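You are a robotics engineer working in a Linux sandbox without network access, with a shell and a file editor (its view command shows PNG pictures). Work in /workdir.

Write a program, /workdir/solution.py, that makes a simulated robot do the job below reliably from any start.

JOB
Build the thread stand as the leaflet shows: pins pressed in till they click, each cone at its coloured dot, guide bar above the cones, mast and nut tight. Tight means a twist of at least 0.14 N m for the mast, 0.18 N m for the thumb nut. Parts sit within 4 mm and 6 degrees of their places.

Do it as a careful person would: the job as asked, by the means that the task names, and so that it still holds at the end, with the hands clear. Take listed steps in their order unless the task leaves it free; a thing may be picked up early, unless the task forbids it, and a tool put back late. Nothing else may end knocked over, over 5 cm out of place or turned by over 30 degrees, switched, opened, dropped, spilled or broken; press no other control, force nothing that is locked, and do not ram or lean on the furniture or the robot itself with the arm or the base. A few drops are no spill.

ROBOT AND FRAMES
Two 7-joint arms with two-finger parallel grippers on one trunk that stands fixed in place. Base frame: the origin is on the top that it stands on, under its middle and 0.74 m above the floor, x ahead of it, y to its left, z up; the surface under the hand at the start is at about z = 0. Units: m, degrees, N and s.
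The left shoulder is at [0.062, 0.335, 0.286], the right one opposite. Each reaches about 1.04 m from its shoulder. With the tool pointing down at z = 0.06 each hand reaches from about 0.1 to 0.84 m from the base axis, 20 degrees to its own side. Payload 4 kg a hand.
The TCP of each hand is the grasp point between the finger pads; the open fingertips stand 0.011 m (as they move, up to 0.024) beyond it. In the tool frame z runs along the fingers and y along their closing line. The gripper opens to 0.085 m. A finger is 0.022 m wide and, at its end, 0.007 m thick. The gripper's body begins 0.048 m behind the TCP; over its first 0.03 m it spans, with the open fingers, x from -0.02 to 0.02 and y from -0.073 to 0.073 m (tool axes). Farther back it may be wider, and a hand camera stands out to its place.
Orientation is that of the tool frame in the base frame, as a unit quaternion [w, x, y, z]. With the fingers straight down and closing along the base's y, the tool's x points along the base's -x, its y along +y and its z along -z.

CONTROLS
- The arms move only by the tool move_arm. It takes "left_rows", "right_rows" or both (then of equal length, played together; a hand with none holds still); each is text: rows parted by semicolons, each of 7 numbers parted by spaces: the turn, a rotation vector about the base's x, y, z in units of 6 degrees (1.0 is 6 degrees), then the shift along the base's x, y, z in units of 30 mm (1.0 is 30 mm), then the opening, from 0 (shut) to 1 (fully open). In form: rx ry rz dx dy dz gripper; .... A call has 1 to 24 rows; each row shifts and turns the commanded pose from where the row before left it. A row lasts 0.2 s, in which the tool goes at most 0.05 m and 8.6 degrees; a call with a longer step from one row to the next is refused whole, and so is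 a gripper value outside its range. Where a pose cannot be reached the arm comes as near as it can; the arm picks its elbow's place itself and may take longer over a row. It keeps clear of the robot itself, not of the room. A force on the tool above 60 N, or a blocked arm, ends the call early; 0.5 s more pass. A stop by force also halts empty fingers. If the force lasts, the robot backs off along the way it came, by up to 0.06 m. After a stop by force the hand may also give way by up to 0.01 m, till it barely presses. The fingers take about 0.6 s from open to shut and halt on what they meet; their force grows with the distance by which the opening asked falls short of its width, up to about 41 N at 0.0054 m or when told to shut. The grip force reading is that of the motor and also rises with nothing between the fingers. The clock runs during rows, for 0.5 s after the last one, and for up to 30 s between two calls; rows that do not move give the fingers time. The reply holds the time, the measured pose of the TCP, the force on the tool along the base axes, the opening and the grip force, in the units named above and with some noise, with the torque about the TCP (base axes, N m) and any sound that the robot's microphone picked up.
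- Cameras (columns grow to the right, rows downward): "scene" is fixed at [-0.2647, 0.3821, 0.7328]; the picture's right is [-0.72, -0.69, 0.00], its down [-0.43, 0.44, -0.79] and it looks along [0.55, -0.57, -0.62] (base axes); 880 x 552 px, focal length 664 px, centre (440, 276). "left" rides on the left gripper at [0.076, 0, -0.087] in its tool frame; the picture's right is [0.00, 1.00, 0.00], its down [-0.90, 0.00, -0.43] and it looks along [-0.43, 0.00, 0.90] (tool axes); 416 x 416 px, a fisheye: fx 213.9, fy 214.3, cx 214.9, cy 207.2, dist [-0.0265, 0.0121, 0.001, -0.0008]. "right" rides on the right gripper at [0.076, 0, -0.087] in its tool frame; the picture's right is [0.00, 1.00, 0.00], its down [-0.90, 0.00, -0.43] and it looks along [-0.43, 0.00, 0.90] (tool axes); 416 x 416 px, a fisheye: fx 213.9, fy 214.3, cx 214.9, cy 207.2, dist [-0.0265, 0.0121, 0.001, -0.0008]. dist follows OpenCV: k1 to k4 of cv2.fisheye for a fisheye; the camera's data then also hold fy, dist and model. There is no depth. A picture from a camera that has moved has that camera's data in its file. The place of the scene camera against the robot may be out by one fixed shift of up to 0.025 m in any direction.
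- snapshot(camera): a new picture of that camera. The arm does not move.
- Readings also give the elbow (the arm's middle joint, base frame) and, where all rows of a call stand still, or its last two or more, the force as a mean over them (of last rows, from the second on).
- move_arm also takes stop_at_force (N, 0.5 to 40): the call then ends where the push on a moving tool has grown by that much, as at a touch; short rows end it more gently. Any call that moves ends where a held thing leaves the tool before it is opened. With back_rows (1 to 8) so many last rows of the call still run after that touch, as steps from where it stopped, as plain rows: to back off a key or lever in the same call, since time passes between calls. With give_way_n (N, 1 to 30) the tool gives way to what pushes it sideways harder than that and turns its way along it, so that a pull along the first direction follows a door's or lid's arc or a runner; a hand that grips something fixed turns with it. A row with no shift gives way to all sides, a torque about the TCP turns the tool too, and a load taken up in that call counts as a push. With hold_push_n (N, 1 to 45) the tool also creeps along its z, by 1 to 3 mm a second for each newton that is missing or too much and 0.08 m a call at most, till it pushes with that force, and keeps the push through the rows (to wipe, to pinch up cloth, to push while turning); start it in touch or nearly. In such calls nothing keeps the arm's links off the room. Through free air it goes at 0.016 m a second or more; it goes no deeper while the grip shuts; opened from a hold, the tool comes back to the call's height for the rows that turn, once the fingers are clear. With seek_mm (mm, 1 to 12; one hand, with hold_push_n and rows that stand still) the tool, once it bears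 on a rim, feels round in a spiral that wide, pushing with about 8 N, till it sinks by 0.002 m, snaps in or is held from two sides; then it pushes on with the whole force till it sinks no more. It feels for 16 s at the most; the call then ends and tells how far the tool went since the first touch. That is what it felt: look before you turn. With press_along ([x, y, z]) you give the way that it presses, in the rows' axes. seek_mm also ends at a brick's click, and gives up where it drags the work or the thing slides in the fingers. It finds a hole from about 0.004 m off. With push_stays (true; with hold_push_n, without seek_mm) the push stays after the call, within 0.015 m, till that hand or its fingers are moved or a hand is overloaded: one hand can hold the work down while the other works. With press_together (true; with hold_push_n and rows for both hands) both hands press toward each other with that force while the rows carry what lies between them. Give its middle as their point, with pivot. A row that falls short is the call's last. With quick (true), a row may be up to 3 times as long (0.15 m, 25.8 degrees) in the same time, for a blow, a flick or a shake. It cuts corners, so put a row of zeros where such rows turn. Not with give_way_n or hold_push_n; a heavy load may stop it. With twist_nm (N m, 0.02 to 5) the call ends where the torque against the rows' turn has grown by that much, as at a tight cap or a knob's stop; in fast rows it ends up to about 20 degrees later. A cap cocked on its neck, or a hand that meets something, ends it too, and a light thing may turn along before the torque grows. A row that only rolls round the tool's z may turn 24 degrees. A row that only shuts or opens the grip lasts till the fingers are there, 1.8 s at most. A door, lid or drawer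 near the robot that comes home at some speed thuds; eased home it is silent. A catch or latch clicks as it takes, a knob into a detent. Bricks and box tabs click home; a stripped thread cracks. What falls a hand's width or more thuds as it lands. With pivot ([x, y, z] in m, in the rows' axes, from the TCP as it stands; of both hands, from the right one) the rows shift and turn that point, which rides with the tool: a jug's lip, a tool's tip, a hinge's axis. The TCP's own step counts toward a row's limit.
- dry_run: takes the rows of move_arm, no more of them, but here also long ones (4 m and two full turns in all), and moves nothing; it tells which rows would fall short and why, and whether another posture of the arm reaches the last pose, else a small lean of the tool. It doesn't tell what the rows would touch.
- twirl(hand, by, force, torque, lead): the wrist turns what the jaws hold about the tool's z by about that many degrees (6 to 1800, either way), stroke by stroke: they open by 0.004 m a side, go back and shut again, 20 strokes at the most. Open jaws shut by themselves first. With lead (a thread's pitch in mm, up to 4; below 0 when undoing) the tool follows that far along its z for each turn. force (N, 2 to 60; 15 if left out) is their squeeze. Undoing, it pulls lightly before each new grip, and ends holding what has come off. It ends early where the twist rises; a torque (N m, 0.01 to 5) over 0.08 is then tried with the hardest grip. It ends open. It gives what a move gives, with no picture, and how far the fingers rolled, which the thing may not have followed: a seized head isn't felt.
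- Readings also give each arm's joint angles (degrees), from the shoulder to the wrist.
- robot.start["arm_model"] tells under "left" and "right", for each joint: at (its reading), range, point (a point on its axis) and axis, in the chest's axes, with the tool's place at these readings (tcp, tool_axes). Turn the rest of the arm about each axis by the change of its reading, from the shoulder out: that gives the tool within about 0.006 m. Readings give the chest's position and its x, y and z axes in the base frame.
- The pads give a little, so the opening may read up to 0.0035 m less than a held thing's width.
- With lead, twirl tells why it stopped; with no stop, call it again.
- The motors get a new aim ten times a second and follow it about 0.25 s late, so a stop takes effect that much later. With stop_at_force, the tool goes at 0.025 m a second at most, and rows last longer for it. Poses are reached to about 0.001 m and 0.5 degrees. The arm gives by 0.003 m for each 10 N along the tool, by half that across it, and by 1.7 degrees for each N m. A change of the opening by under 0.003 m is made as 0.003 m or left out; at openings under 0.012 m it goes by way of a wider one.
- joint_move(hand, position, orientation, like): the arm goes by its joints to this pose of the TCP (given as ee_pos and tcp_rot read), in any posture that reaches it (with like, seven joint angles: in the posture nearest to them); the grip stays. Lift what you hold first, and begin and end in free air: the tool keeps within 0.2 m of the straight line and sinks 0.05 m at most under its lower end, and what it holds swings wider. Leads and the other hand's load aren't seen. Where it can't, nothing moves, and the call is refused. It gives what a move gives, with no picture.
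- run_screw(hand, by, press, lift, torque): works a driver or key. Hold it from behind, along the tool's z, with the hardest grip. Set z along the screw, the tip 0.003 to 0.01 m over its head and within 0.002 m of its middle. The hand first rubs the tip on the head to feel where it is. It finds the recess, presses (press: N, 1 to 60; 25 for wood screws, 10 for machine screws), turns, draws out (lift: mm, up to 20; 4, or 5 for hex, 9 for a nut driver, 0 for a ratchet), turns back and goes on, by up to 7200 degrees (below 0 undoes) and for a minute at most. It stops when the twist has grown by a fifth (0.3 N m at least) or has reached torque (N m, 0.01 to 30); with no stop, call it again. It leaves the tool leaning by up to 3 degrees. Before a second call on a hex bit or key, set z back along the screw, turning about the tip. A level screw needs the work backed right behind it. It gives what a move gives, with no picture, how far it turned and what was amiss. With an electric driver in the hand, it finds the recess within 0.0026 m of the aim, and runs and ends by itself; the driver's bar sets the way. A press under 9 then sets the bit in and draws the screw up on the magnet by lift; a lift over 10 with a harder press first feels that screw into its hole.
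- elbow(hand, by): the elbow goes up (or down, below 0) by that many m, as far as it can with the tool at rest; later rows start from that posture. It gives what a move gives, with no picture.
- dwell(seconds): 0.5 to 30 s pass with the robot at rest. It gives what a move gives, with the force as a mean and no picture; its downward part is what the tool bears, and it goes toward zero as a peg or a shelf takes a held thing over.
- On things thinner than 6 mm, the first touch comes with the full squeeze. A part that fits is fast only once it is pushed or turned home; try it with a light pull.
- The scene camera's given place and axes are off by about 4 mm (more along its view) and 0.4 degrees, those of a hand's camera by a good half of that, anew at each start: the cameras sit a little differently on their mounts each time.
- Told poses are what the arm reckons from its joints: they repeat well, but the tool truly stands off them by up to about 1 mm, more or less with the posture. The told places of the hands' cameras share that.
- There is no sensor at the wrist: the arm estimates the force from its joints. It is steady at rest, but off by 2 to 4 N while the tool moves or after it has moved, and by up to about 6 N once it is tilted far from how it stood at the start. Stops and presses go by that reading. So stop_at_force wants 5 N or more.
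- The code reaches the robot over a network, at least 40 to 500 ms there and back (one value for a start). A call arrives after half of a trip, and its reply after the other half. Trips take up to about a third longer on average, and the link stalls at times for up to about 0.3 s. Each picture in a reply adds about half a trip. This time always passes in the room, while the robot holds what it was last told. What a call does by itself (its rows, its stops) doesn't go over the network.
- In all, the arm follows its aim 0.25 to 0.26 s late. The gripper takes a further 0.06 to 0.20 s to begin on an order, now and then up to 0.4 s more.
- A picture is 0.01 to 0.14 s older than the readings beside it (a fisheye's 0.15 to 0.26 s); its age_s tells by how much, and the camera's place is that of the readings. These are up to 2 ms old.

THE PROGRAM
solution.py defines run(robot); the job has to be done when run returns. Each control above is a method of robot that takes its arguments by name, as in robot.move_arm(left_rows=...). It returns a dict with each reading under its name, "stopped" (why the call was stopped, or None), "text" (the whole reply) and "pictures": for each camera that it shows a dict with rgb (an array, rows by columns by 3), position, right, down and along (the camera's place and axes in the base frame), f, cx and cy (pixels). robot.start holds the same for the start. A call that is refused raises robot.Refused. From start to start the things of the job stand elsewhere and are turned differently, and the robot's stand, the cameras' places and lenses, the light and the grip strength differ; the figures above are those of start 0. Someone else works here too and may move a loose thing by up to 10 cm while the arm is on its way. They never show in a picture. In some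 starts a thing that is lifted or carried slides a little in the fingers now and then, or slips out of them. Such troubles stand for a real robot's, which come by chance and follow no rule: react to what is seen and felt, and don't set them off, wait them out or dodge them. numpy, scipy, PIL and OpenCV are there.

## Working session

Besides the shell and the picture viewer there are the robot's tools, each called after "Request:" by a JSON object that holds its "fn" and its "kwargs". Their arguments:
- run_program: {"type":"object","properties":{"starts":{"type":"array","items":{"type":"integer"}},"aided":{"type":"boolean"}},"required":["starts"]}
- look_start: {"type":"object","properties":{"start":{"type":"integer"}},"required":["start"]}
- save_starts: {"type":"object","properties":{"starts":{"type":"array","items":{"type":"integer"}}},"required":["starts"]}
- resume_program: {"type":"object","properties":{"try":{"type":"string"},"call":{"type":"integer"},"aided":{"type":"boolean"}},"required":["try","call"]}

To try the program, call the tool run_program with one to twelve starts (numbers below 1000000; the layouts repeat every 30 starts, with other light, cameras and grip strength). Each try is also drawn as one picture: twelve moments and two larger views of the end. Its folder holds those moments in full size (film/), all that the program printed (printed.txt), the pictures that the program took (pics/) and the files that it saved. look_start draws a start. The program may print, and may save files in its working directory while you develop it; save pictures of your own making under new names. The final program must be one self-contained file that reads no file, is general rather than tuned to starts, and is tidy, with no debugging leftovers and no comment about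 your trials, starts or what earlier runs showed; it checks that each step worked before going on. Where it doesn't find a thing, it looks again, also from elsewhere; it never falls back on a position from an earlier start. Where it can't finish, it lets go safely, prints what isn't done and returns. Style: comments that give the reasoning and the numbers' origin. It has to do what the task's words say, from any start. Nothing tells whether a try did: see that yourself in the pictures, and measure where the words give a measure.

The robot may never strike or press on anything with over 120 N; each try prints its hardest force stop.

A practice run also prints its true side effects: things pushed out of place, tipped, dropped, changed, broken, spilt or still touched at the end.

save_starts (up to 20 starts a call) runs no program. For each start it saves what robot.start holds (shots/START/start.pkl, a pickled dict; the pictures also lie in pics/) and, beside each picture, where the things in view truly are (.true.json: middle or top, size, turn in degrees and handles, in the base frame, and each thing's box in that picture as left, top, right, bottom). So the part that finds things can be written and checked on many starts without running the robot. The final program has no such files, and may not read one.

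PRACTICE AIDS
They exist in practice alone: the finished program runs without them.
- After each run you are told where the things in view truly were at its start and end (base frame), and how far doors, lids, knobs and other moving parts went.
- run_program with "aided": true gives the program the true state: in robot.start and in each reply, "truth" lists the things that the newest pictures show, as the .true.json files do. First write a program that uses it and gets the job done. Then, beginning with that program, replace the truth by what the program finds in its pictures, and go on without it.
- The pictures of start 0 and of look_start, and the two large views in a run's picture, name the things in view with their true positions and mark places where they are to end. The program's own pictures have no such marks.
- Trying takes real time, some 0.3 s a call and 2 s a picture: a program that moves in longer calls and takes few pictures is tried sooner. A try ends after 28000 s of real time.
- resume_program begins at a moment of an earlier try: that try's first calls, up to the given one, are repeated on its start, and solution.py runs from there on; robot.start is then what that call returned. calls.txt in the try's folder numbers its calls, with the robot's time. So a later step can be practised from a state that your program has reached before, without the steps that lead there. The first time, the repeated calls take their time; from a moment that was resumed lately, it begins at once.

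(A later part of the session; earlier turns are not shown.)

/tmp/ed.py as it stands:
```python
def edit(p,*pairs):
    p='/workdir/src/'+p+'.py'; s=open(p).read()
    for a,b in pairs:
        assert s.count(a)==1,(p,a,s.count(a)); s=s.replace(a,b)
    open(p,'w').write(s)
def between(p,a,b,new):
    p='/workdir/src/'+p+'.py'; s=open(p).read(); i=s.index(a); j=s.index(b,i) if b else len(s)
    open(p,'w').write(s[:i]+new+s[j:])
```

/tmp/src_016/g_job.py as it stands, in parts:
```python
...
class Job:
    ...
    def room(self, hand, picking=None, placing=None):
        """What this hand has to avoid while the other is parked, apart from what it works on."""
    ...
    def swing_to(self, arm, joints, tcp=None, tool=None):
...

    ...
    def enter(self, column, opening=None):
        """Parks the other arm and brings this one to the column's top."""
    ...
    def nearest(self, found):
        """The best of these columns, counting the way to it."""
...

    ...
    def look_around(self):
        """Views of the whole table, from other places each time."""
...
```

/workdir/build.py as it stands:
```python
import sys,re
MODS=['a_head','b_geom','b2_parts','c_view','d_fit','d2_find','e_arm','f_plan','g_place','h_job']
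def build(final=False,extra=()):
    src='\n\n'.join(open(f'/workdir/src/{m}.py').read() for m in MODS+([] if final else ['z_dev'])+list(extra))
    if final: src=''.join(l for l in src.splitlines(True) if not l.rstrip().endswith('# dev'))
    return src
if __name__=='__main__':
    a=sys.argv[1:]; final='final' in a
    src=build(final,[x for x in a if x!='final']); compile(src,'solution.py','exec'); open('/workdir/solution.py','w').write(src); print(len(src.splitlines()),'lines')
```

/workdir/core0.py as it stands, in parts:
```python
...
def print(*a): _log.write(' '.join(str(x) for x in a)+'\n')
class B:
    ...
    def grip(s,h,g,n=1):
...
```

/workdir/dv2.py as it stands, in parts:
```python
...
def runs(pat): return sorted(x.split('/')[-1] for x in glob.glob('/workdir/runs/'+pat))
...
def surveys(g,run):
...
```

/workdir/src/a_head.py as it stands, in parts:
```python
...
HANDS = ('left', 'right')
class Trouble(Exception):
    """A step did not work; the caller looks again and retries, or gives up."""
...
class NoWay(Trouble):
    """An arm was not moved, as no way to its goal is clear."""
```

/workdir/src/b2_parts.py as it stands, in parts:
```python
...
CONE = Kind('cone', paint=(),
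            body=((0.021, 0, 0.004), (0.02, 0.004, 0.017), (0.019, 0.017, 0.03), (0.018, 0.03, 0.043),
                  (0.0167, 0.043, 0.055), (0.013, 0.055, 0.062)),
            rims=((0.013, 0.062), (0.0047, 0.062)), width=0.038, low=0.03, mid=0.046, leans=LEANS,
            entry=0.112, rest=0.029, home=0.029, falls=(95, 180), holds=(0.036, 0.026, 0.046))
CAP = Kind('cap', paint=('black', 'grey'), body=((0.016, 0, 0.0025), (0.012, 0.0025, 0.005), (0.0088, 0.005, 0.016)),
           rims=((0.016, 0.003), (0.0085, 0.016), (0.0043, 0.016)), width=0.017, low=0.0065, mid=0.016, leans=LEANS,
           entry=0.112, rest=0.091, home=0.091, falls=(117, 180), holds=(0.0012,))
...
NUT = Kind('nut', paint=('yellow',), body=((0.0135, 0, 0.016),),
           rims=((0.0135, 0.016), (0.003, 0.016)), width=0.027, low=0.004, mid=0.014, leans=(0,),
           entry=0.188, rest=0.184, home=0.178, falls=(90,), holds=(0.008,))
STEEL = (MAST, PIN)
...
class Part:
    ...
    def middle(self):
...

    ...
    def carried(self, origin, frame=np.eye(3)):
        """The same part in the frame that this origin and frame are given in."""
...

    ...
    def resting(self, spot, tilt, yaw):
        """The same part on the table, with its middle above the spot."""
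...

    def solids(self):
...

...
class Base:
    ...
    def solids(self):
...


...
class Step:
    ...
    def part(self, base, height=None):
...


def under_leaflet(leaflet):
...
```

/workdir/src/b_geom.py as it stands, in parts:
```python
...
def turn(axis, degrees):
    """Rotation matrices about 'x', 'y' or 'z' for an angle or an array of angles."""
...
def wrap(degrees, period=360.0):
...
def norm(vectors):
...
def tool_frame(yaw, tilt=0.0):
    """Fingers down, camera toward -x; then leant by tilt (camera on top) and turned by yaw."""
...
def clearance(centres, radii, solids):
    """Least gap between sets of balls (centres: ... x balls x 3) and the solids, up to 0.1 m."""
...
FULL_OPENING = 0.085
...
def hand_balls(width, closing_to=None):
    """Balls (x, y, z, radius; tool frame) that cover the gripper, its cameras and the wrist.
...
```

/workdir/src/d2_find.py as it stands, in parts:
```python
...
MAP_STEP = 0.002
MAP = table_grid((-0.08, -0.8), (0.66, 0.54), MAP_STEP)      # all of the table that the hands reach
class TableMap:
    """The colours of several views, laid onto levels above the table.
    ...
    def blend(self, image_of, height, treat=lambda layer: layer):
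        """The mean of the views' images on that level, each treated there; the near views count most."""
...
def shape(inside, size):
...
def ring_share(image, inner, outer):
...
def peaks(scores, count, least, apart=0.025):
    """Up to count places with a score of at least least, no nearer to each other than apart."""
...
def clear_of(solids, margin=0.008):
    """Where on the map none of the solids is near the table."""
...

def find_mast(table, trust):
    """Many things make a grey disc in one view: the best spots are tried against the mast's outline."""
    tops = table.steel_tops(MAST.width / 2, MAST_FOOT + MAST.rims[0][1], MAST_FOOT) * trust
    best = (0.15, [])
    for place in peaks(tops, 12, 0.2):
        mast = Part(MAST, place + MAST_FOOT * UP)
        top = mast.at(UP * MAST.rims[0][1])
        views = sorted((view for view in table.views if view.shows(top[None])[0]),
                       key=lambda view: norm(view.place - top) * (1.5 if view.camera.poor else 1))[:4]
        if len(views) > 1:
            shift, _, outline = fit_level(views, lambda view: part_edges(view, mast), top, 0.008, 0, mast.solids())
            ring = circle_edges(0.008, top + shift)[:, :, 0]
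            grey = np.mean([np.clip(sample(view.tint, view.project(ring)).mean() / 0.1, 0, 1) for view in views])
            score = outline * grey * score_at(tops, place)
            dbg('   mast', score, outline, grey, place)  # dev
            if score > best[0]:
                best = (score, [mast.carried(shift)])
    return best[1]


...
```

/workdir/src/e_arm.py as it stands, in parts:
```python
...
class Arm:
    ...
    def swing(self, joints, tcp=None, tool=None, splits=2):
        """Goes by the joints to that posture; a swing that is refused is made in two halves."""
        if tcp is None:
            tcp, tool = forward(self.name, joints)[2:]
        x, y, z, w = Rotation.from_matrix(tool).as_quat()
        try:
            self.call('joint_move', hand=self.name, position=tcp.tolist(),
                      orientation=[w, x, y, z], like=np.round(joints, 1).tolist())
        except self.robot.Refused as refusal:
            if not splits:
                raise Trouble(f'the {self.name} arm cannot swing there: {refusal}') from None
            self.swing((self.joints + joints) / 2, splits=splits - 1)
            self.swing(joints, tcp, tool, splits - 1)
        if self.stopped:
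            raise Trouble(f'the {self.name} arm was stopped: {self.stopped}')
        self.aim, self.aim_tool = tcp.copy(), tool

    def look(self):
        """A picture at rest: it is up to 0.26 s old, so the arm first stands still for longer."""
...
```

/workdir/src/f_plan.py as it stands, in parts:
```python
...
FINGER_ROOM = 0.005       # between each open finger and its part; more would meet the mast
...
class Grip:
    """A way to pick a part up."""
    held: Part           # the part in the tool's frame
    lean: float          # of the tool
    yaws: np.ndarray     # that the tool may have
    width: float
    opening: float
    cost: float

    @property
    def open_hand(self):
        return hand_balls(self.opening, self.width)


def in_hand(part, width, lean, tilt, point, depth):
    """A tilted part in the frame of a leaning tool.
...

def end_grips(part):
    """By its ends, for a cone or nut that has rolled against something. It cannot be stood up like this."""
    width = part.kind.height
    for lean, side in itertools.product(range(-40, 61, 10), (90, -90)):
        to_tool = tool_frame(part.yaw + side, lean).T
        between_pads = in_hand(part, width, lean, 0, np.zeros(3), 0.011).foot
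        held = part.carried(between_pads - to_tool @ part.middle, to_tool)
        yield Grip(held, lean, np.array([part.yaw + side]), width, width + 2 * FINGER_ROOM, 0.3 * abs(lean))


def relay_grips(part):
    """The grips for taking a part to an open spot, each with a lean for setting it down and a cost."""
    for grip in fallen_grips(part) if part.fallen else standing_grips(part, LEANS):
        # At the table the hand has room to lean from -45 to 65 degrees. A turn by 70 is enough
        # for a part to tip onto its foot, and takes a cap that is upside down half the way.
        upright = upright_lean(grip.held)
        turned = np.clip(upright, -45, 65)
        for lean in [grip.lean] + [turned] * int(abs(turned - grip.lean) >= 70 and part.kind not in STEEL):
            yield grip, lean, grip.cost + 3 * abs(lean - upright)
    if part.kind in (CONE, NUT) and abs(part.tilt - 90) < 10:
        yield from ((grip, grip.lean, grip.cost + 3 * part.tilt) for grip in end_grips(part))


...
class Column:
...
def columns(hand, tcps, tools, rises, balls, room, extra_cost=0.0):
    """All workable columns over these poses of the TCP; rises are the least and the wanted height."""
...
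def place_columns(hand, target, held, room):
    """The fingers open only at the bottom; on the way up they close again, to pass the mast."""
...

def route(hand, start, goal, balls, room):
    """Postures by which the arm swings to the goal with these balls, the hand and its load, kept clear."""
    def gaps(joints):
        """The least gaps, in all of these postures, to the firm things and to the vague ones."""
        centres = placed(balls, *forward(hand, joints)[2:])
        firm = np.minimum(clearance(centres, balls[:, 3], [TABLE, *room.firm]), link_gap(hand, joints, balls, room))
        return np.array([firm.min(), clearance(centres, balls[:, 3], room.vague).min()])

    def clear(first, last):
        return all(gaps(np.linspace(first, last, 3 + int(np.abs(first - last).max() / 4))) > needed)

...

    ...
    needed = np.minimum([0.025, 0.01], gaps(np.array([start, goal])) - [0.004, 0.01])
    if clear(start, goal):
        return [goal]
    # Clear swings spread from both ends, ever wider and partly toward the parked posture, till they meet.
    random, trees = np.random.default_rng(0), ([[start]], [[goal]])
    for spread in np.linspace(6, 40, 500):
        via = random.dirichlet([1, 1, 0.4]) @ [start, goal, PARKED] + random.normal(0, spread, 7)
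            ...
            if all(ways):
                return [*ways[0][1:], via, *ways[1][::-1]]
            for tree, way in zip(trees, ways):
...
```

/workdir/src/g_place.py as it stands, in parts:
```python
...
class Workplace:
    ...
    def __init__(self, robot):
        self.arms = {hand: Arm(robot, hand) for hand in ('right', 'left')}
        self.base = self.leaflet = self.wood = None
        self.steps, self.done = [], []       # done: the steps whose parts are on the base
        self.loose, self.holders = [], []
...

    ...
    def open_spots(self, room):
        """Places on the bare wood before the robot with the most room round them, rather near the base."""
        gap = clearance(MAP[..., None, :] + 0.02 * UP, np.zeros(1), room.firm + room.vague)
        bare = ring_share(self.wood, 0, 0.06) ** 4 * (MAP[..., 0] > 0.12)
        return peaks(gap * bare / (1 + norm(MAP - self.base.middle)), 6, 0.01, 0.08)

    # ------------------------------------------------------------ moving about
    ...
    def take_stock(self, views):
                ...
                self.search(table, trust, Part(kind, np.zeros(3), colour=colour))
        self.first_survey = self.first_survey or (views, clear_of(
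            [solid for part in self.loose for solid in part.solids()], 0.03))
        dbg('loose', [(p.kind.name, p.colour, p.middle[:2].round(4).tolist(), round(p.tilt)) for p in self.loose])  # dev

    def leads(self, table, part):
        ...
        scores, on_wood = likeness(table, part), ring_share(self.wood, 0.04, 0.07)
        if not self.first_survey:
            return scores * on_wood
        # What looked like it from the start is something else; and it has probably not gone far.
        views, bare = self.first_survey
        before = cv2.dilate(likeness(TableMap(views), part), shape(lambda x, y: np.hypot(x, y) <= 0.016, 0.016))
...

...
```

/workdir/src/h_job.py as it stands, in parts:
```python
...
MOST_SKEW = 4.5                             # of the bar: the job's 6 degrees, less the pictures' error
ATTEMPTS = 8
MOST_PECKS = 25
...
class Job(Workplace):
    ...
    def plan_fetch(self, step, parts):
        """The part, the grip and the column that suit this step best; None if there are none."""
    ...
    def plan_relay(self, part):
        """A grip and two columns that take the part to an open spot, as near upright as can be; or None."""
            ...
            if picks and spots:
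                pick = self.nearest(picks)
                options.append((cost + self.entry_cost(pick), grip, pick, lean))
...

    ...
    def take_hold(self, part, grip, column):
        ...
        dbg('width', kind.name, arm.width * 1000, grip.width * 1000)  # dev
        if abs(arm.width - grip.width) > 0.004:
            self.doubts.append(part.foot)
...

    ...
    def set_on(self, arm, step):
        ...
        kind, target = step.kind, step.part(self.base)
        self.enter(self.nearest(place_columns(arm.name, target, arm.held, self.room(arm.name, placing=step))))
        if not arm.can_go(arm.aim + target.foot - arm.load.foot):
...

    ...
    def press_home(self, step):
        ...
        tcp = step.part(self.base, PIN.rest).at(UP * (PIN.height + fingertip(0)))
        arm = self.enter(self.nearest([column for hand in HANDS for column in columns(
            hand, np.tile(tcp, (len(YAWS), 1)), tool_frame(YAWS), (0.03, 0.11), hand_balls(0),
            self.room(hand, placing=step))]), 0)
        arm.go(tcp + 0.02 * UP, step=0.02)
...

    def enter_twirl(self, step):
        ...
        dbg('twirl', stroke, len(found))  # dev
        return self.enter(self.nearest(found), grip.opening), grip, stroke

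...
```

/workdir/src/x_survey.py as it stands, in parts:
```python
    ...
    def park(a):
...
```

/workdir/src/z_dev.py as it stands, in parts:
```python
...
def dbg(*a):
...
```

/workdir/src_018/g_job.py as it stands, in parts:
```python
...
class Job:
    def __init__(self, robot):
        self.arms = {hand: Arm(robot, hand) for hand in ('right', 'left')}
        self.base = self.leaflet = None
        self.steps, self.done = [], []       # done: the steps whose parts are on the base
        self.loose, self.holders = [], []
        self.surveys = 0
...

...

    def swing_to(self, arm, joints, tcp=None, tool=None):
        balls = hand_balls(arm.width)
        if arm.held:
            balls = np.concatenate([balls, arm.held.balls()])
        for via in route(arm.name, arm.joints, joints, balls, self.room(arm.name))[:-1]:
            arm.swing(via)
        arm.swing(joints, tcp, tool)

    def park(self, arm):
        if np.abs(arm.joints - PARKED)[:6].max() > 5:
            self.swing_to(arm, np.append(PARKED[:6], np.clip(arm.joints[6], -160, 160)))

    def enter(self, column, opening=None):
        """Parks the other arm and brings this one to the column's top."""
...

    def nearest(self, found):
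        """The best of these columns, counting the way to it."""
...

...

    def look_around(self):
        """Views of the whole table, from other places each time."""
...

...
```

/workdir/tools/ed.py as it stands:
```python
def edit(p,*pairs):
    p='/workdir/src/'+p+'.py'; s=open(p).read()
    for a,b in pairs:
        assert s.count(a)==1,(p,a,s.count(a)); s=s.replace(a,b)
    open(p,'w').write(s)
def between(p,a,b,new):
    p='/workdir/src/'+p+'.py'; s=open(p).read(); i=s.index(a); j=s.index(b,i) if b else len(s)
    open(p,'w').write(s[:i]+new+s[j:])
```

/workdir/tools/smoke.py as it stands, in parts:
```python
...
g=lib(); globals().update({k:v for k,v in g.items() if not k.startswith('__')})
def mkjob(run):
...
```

```bash
cd /workdir && cp -r src src_024 && cat > /tmp/e4.py <<'EOF'
import sys; sys.path.insert(0,'/tmp')
from ed import *
# ---- refused swings
edit('a_head',('''    """An arm was not moved, as no way to its goal is clear."""''','''    """An arm has no clear way to its goal; it stands in free air."""'''))
edit('e_arm',("""        except self.robot.Refused as refusal:
            if not splits:
                raise Trouble(f'the {self.name} arm cannot swing there: {refusal}') from None
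""","""        except self.robot.Refused:
            if not splits:
                raise
"""))
edit('f_plan',("""def route(hand, start, goal, balls, room):
    \"\"\"Postures by which the arm swings to the goal with these balls, the hand and its load, kept clear.\"\"\"
""","""def route(hand, start, goal, balls, room, random, detour):
    \"\"\"Postures on the way to the goal that keep these balls, the hand and its load, clear.\"\"\"
"""),
("""    if clear(start, goal):
        return [goal]
""","""    if not detour and clear(start, goal):
        return []
"""),
("    random, trees = np.random.default_rng(0), ([[start]], [[goal]])\n","    trees = [[start]], [[goal]]\n"),
("return [*ways[0][1:], via, *ways[1][::-1]]","return [*ways[0][1:], via, *ways[1][:0:-1]]"))
between('g_place',"    def swing_to(self","    def park(self",
'''    def swing_to(self, arm, joints, tcp=None, tool=None):
        """Swings by a clear way; if the robot refuses that one, by another."""
        balls = hand_balls(arm.width)
        if arm.held:
            balls = np.concatenate([balls, arm.held.balls()])
        for detour in (False, True):
            with suppress(arm.robot.Refused):
                for via in route(arm.name, arm.joints, joints, balls, self.room(arm.name), self.random, detour):
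                    arm.swing(via)
                return arm.swing(joints, tcp, tool)
        raise NoWay(f'the {arm.name} arm refuses to swing there')

''')
between('g_place',"    def nearest(self, found):","    def look_around(self):",
'''    def enter_best(self, found, opening=None):
        """Enters the best of these columns; if there is no way to it, the best in quite another posture."""
        for _ in range(3):
            if not found:
                break
            best = min(found, key=self.entry_cost)
            with suppress(NoWay):
                return self.enter(best, opening)
            dbg('note noway', best.hand, best.joints.round())  # dev
            found = [column for column in found
                     if column.hand != best.hand or np.abs(column.joints - best.joints)[:6].max() > 20]
        raise NoWay('no arm has room for that')

    # ------------------------------------------------------------ looking

    def look_from(self, found):
        """A view from one of these columns; none if there is no way there."""
        try:
            return [self.enter_best(found, FULL_OPENING).look()]
        except NoWay:
            return []

''')
edit('h_job',("pick = self.nearest(picks)","pick = min(picks, key=self.entry_cost)"),
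("self.enter(self.nearest(place_columns(arm.name, target, arm.held, self.room(arm.name, placing=step))))","self.enter_best(place_columns(arm.name, target, arm.held, self.room(arm.name, placing=step)))"),
("arm = self.enter(self.nearest([column for hand in HANDS for column in columns(","arm = self.enter_best([column for hand in HANDS for column in columns("),
("self.room(hand, placing=step))]), 0)","self.room(hand, placing=step))], 0)"),
("self.enter(self.nearest(found), grip.opening), grip, stroke","self.enter_best(found, grip.opening), grip, stroke"))
# ---- open spots
edit('d2_find',("""def find_mast(table, trust):""","""def area_round(places):
    \"\"\"A map that is 1 well within the outline of these places, and fades out some 40 mm beyond it.\"\"\"
    cells = np.int32([(place - MAP[0, 0])[1::-1] / MAP_STEP for place in places])
    area = cv2.fillConvexPoly(np.zeros(MAP.shape[:2], np.float32), cv2.convexHull(cells), 1)
    return cv2.GaussianBlur(area, (0, 0), 0.03 / MAP_STEP)


def find_mast(table, trust):"""))
edit('g_place',("""        self.base = self.leaflet = self.wood = None
""","""        self.base = self.leaflet = None
        self.wood = self.kit_area = None     # maps of the bare table, and of where the kit was laid out
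"""),
("""        \"\"\"Places on the bare wood before the robot with the most room round them, rather near the base.\"\"\"
""","""        \"\"\"The places on the bare wood with the most room round them. Amid the kit, no edge of the table is near.\"\"\"
"""),
("""        bare = ring_share(self.wood, 0, 0.06) ** 4 * (MAP[..., 0] > 0.12)
        return peaks(gap * bare / (1 + norm(MAP - self.base.middle)), 6, 0.01, 0.08)
""","""        bare = ring_share(self.wood, 0, 0.05) ** 4 * (MAP[..., 0] > 0.12)
        return peaks(gap * bare * self.kit_area, 6, 0.01, 0.08)
"""),
("""        self.first_survey = self.first_survey or (views, clear_of(
            [solid for part in self.loose for solid in part.solids()], 0.03))
""","""        if not self.first_survey:
            self.first_survey = views, clear_of([solid for part in self.loose for solid in part.solids()], 0.03)
            self.kit_area = area_round([self.base.middle, *(part.middle for part in self.loose)])
"""))
# ---- rough grips
edit('f_plan',("""    opening: float
    cost: float

    @property""","""    opening: float
    cost: float
    play: float = 0.004      # between its width and the fingers' reading: the pads give by 3.5 mm

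    @property"""))
between('f_plan',"def end_grips(part):","def relay_grips(part):",
'''def rough_grips(part):
    """From any side, for a short part that has rolled against something. The pads may turn it as they close."""
    for side, lean, aside in itertools.product(range(0, 360, 15), range(-40, 61, 20), (0, 0.006, -0.006)):
        to_tool = tool_frame(part.yaw + side, lean).T
        centred = part.carried(-to_tool @ part.middle, to_tool)
        width = 2 * np.abs(centred.carried(0, turn('x', 90)).span).max()
        between_pads = in_hand(part, width, lean, 0, [aside, 0, 0], 0.01).foot
        yield Grip(centred.carried(between_pads), lean, np.array([part.yaw + side]), width,
                   min(width + 2 * FINGER_ROOM, FULL_OPENING),
                   0.3 * abs(lean) + abs(wrap(side, 90)) + 5000 * abs(aside), play=width - 0.008)


''')
edit('f_plan',("""    if part.kind in (CONE, NUT) and abs(part.tilt - 90) < 10:
        yield from ((grip, grip.lean, grip.cost + 3 * part.tilt) for grip in end_grips(part))
""","""    if part.fallen and part.kind not in STEEL:
        yield from ((grip, grip.lean, grip.cost + 4 * part.tilt) for grip in rough_grips(part))
"""))
edit('h_job',("abs(arm.width - grip.width) > 0.004:","abs(arm.width - grip.width) > grip.play:"),("ATTEMPTS = 8","ATTEMPTS = 10"))
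EOF
python3 /tmp/e4.py && python3 build.py && cat > /tmp/t30.py <<'EOF'
import sys,time; sys.path.insert(0,'/tmp')
from smoke import *
job=mkjob('019_start60')
job.done=job.steps[:-1]; job.loose=[]; job.step=job.steps[-1]
for kind,c,tilt,yaws in ((NUT,[.4656,.0456,0],90,(0,40,90,130)),(CONE,[.452,-.414,0],95,(80,90)),(CAP,[.462,.05,0],117,(0,60,90,180)),(CAP,[.462,.05,0],180,(0,))):
  for yaw in yaws:
    m=Part(kind,np.zeros(3)).resting(np.array(c),tilt,yaw); job.loose.append(m)
    t=time.time(); p=job.plan_relay(m); print(kind.name,tilt,yaw,p and (p[0].lean,p[0].yaws[0],round(p[0].width,3),round(p[0].play,3),p[0].held.middle.round(3),p[1].hand,round(p[1].cost),p[2].top.round(2)),round(time.time()-t)); job.loose.remove(m)
ims=[]
for run in runs('024_*')[:8]:
    g['Workplace'].inspect=lambda s,p:None
    job=mkjob(run); S=surveys(g,run)[0]; T=TableMap(S)
    im=np.dstack([T.blend(lambda v:np.float32(v.rgb[...,c]/v.camera.wood[c]*[170,130,90][c]),0.0) for c in range(3)]).clip(0,255).astype(np.uint8).copy()
    for done,col in ((0,(255,0,0)),(13,(0,255,255))):
        job.done=job.steps[:done]; job.loose=[p for p in job.loose if p.kind not in {s.kind for s in job.done}]
        for s in job.open_spots(job.room('left',picking=job.loose[0])):
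            cv2.circle(im,tuple(int(x) for x in (s-MAP[0,0])[1::-1]/MAP_STEP),10,col,2)
    ims.append(im[::-1,::-1])
cv2.imwrite('v/a.png',cv2.resize(np.vstack([np.hstack(ims[i:i+2]) for i in range(0,8,2)])[...,::-1],None,fx=.8,fy=.8,interpolation=cv2.INTER_AREA))
EOF
python3 /tmp/t30.py
```

```text
2391 lines
nut 90 0 (-40, np.float64(0.0), 0.027, 0.004, array([0.   , 0.   , 0.018]), 'left', 74, array([0.34, 0.1 , 0.25])) 5
nut 90 40 (60, np.float64(160.0), np.float64(0.027), np.float64(0.019), array([0.003, 0.   , 0.028]), 'right', 35, array([ 0.36, -0.48,  0.25])) 5
nut 90 90 (-40, np.float64(360.0), np.float64(0.016), np.float64(0.008), array([-0.005,  0.   ,  0.025]), 'right', 29, array([0.33, 0.1 , 0.25])) 5
nut 90 130 (-40, np.float64(355.0), np.float64(0.03), np.float64(0.022), array([-0.005,  0.   ,  0.024]), 'right', 38, array([0.33, 0.1 , 0.25])) 6
cone 95 80 (0, np.float64(185.0), np.float64(0.071), np.float64(0.063), array([ 0.   , -0.   ,  0.006]), 'right', 50, array([0.34, 0.11, 0.25])) 5
cone 95 90 (0, np.float64(180.0), np.float64(0.065), np.float64(0.057), array([-0.   ,  0.   ,  0.008]), 'right', 35, array([0.34, 0.11, 0.25])) 6
cap 117 0 (-40, np.float64(0.0), 0.032, 0.004, array([-0.003,  0.   ,  0.023]), 'right', 28, array([0.33, 0.1 , 0.25])) 5
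cap 117 60 (-40, np.float64(360.0), np.float64(0.033), np.float64(0.025), array([-0.  , -0.  ,  0.02]), 'right', 45, array([0.33, 0.11, 0.25])) 5
cap 117 90 (-40, np.float64(360.0), np.float64(0.029), np.float64(0.021), array([-0.  ,  0.  ,  0.02]), 'right', 45, array([0.33, 0.11, 0.25])) 5
cap 117 180 (-40, np.float64(360.0), 0.032, 0.004, array([0.007, 0.   , 0.015]), 'left', 101, array([ 0.35, -0.48,  0.24])) 6
cap 180 0 (-40, np.float64(0.0), 0.032, 0.004, array([0.004, 0.   , 0.022]), 'left', 59, array([ 0.35, -0.48,  0.24])) 24
```

View /workdir/v/a.png

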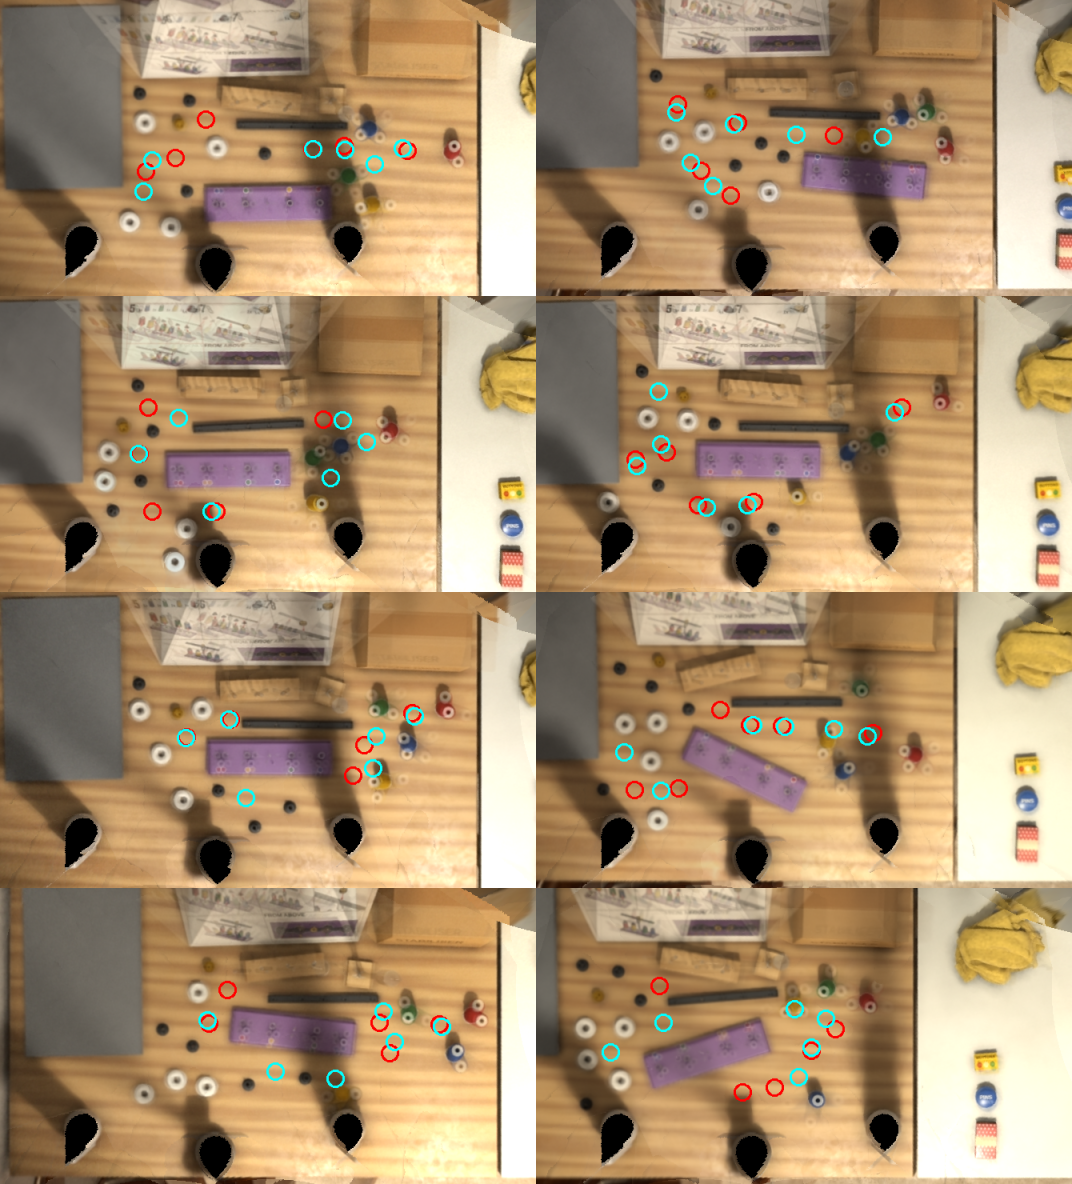

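```bash
cd /workdir && cat > /tmp/e5.py <<'EOF'
import sys; sys.path.insert(0,'/tmp')
from ed import *
between('d2_find',"def area_round(places):","def find_mast(table, trust):","")
edit('g_place',("""        self.base = self.leaflet = None
        self.wood = self.kit_area = None     # maps of the bare table, and of where the kit was laid out
""","""        self.base = self.leaflet = self.wood = None
"""),
("""        \"\"\"The places on the bare wood with the most room round them. Amid the kit, no edge of the table is near.\"\"\"
""","""        \"\"\"Places on the bare wood before the robot with the most room round them, rather near the base.\"\"\"
"""),
("""        bare = ring_share(self.wood, 0, 0.05) ** 4 * (MAP[..., 0] > 0.12)
        return peaks(gap * bare * self.kit_area, 6, 0.01, 0.08)
""","""        # The table reaches 0.55 m or more to each side of the leaflet; a part that tips over needs 0.12 m.
        inside = (MAP[..., 0] > 0.12) & (abs(MAP - self.leaflet[0])[..., 1] < 0.43)
        bare = ring_share(self.wood, 0, 0.06) ** 4 * inside
        return peaks(gap * bare / (1 + norm(MAP - self.base.middle)), 8, 0.01, 0.08)
"""),
("""        if not self.first_survey:
            self.first_survey = views, clear_of([solid for part in self.loose for solid in part.solids()], 0.03)
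            self.kit_area = area_round([self.base.middle, *(part.middle for part in self.loose)])
""","""        if not self.first_survey:
            self.first_survey = views, clear_of([solid for part in self.loose for solid in part.solids()], 0.03)
"""))
EOF
python3 /tmp/e5.py && python3 build.py && sed -i 's/^for kind,c,tilt,yaws in (/for kind,c,tilt,yaws in () and (/' /tmp/t30.py && python3 /tmp/t30.py && cat > /tmp/t31.py <<'EOF'
# how often is there a plan for a part that fell near its place?
import sys,time; sys.path.insert(0,'/tmp')
from smoke import *
from multiprocessing import Pool
cv2.setNumThreads(1)
def one(run):
    g['Workplace'].inspect=lambda s,p:None
    job=mkjob(run); rnd=np.random.default_rng(int(run.split('start')[1])); out=run[4:]+' '; allp=list(job.loose)
    for n,tilt in ((0,88.4),(1,90),(3,90),(9,95),(13,117),(18,90)):
        job.done=job.steps[:n]; job.step=step=job.steps[n]; loose=list(allp)
        for s in job.steps[:n+1]:
            src=next(p for p in loose if (p.kind,p.colour)==(s.kind,s.colour)); loose.remove(src)
        job.loose=loose; room=job.room('left',picking=src)
        while True:
            m=src.resting(src.middle+rnd.normal(0,.07,3),tilt,rnd.uniform(0,360)); b=m.balls()
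            if clearance(b[:,:3],b[:,3],room.firm+room.vague+[under_leaflet(job.leaflet)])>0: break
        job.loose=loose+[m]
        r='F' if job.plan_fetch(step,[m]) else 'R' if job.plan_relay(m) else f'NONE{m.middle[:2].round(2).tolist()} y{m.yaw:.0f} gap{clearance(b[:,:3],b[:,3],room.firm+room.vague)*1000:.0f}'
        out+=f'{step.kind.name}:{r} '
    return out
if __name__=='__main__':
    with Pool(2,maxtasksperchild=2) as p: print('\n'.join(p.map(one,runs('024_*')+runs('020_*'),1)))
EOF
timeout 560 python3 /tmp/t31.py
```

```text
2384 lines
Still running in the background as job /tmp/bash_jobs.1000/bbe0a50a6cc6 (pid 3816).
```

View /workdir/v/a.png

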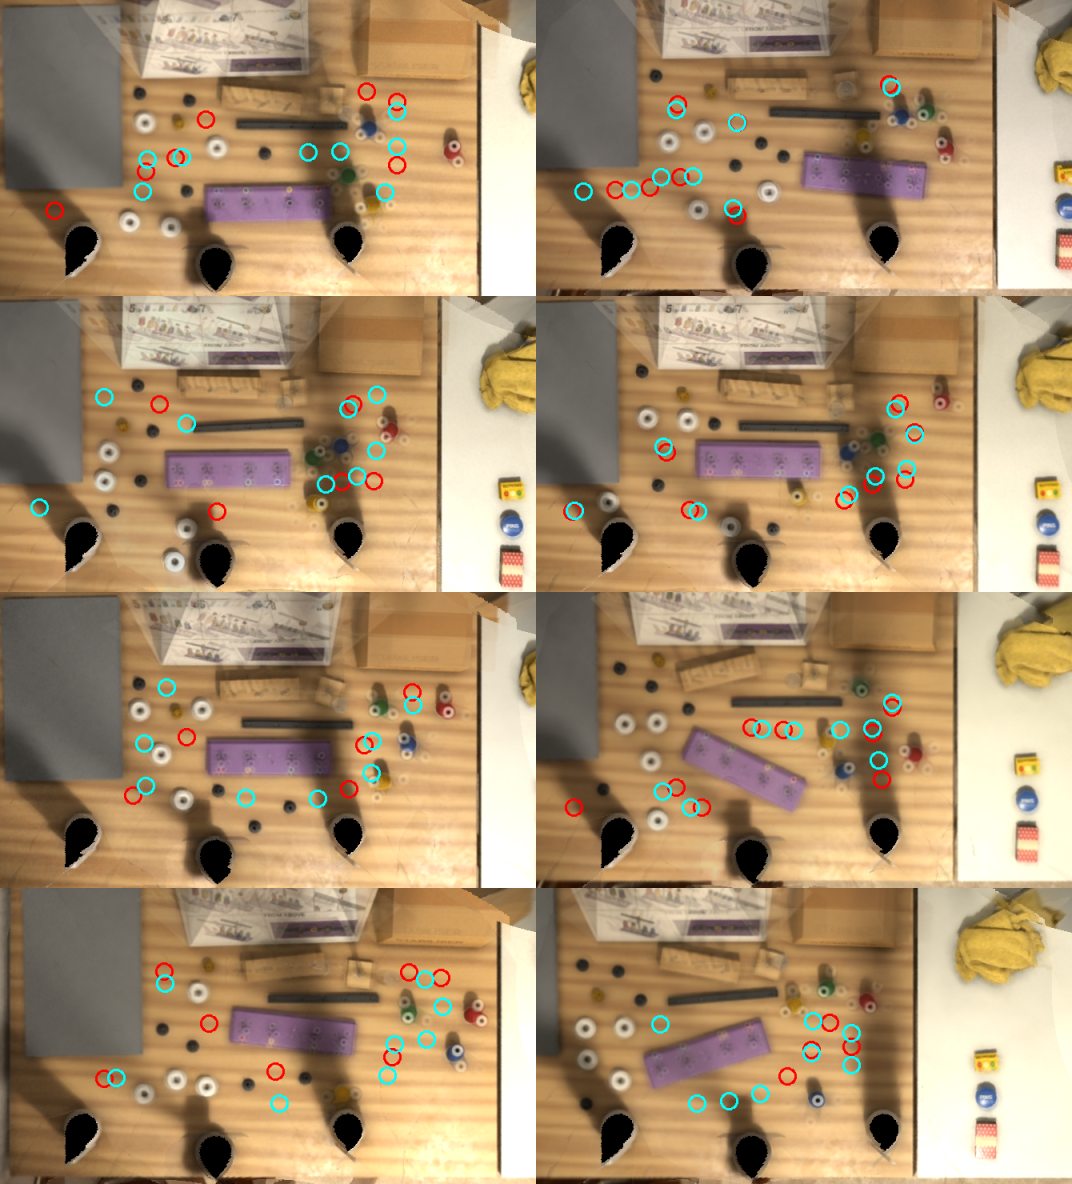

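```bash
cd /workdir && cat /tmp/bash_jobs.1000/bbe0a50a6cc6/stdout | tail -30; cat /tmp/bash_jobs.1000/bbe0a50a6cc6/stderr | tail; wc -l src/*.py; cat build.py; ls
```

```text
2384 lines
start103 mast:F pin:R pin:NONE[0.42, -0.33] y-173 gap0 cone:R cap:R nut:R 
start112 mast:NONE[0.5, -0.23] y-90 gap1 pin:F pin:F cone:R cap:R nut:R 
start118 mast:F pin:F pin:NONE[0.46, 0.0] y87 gap4 cone:R cap:R nut:R 
start87 mast:R pin:F pin:F cone:R cap:R nut:R 
start90 mast:F pin:F pin:F cone:R cap:R nut:R 
start92 mast:R pin:F pin:F cone:R cap:R nut:R 
start93 mast:F pin:F pin:NONE[0.42, -0.14] y-91 gap2 cone:R cap:R nut:R 
start94 mast:F pin:F pin:F cone:R cap:R nut:R 
start98 mast:F pin:F pin:F cone:R cap:R nut:R 
start61 mast:R pin:NONE[0.51, -0.28] y-104 gap2 pin:F cone:R cap:R nut:R 
start62 mast:F pin:F pin:F cone:R cap:R nut:R 
start63 mast:F pin:R pin:F cone:R cap:R nut:R 
start64 mast:F pin:F pin:F cone:R cap:R nut:R 
start65 mast:F pin:F pin:F cone:R cap:R nut:R 
start66 mast:NONE[0.51, -0.25] y-90 gap1 pin:R pin:F cone:R cap:R nut:R 
start67 mast:F pin:F pin:F cone:R cap:R nut:R 
start68 mast:F pin:F pin:F cone:R cap:R nut:R 
start69 mast:F pin:F pin:F cone:R cap:R nut:R 
start70 mast:R pin:F pin:F cone:R cap:R nut:R 
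    32 src/a_head.py
   186 src/b2_parts.py
   198 src/b_geom.py
   152 src/c_view.py
   258 src/d2_find.py
   288 src/d_fit.py
   158 src/e_arm.py
   265 src/f_plan.py
   291 src/g_place.py
   491 src/h_job.py
    53 src/x_drop.py
    22 src/x_elbow.py
    82 src/x_faults.py
     5 src/x_surv2.py
    52 src/x_survey.py
    45 src/z_dev.py
  2578 total
import sys,re
MODS=['a_head','b_geom','b2_parts','c_view','d_fit','d2_find','e_arm','f_plan','g_place','h_job']
def build(final=False,extra=()):
    src='\n\n'.join(open(f'/workdir/src/{m}.py').read() for m in MODS+([] if final else ['z_dev'])+list(extra))
    if final: src=''.join(l for l in src.splitlines(True) if not l.rstrip().endswith('# dev'))
    return src
if __name__=='__main__':
    a=sys.argv[1:]; final='final' in a
    src=build(final,[x for x in a if x!='final']); compile(src,'solution.py','exec'); open('/workdir/solution.py','w').write(src); print(len(src.splitlines()),'lines')
__pycache__
build.py
cam0.py
core0.py
crop.py
dv.py
dv2.py
lay.py
lg.py
mont.py
ov.py
pics
runs
shots
solution.py
src
src_018
src_020
src_021
src_024
st.py
start0
tools
v
```

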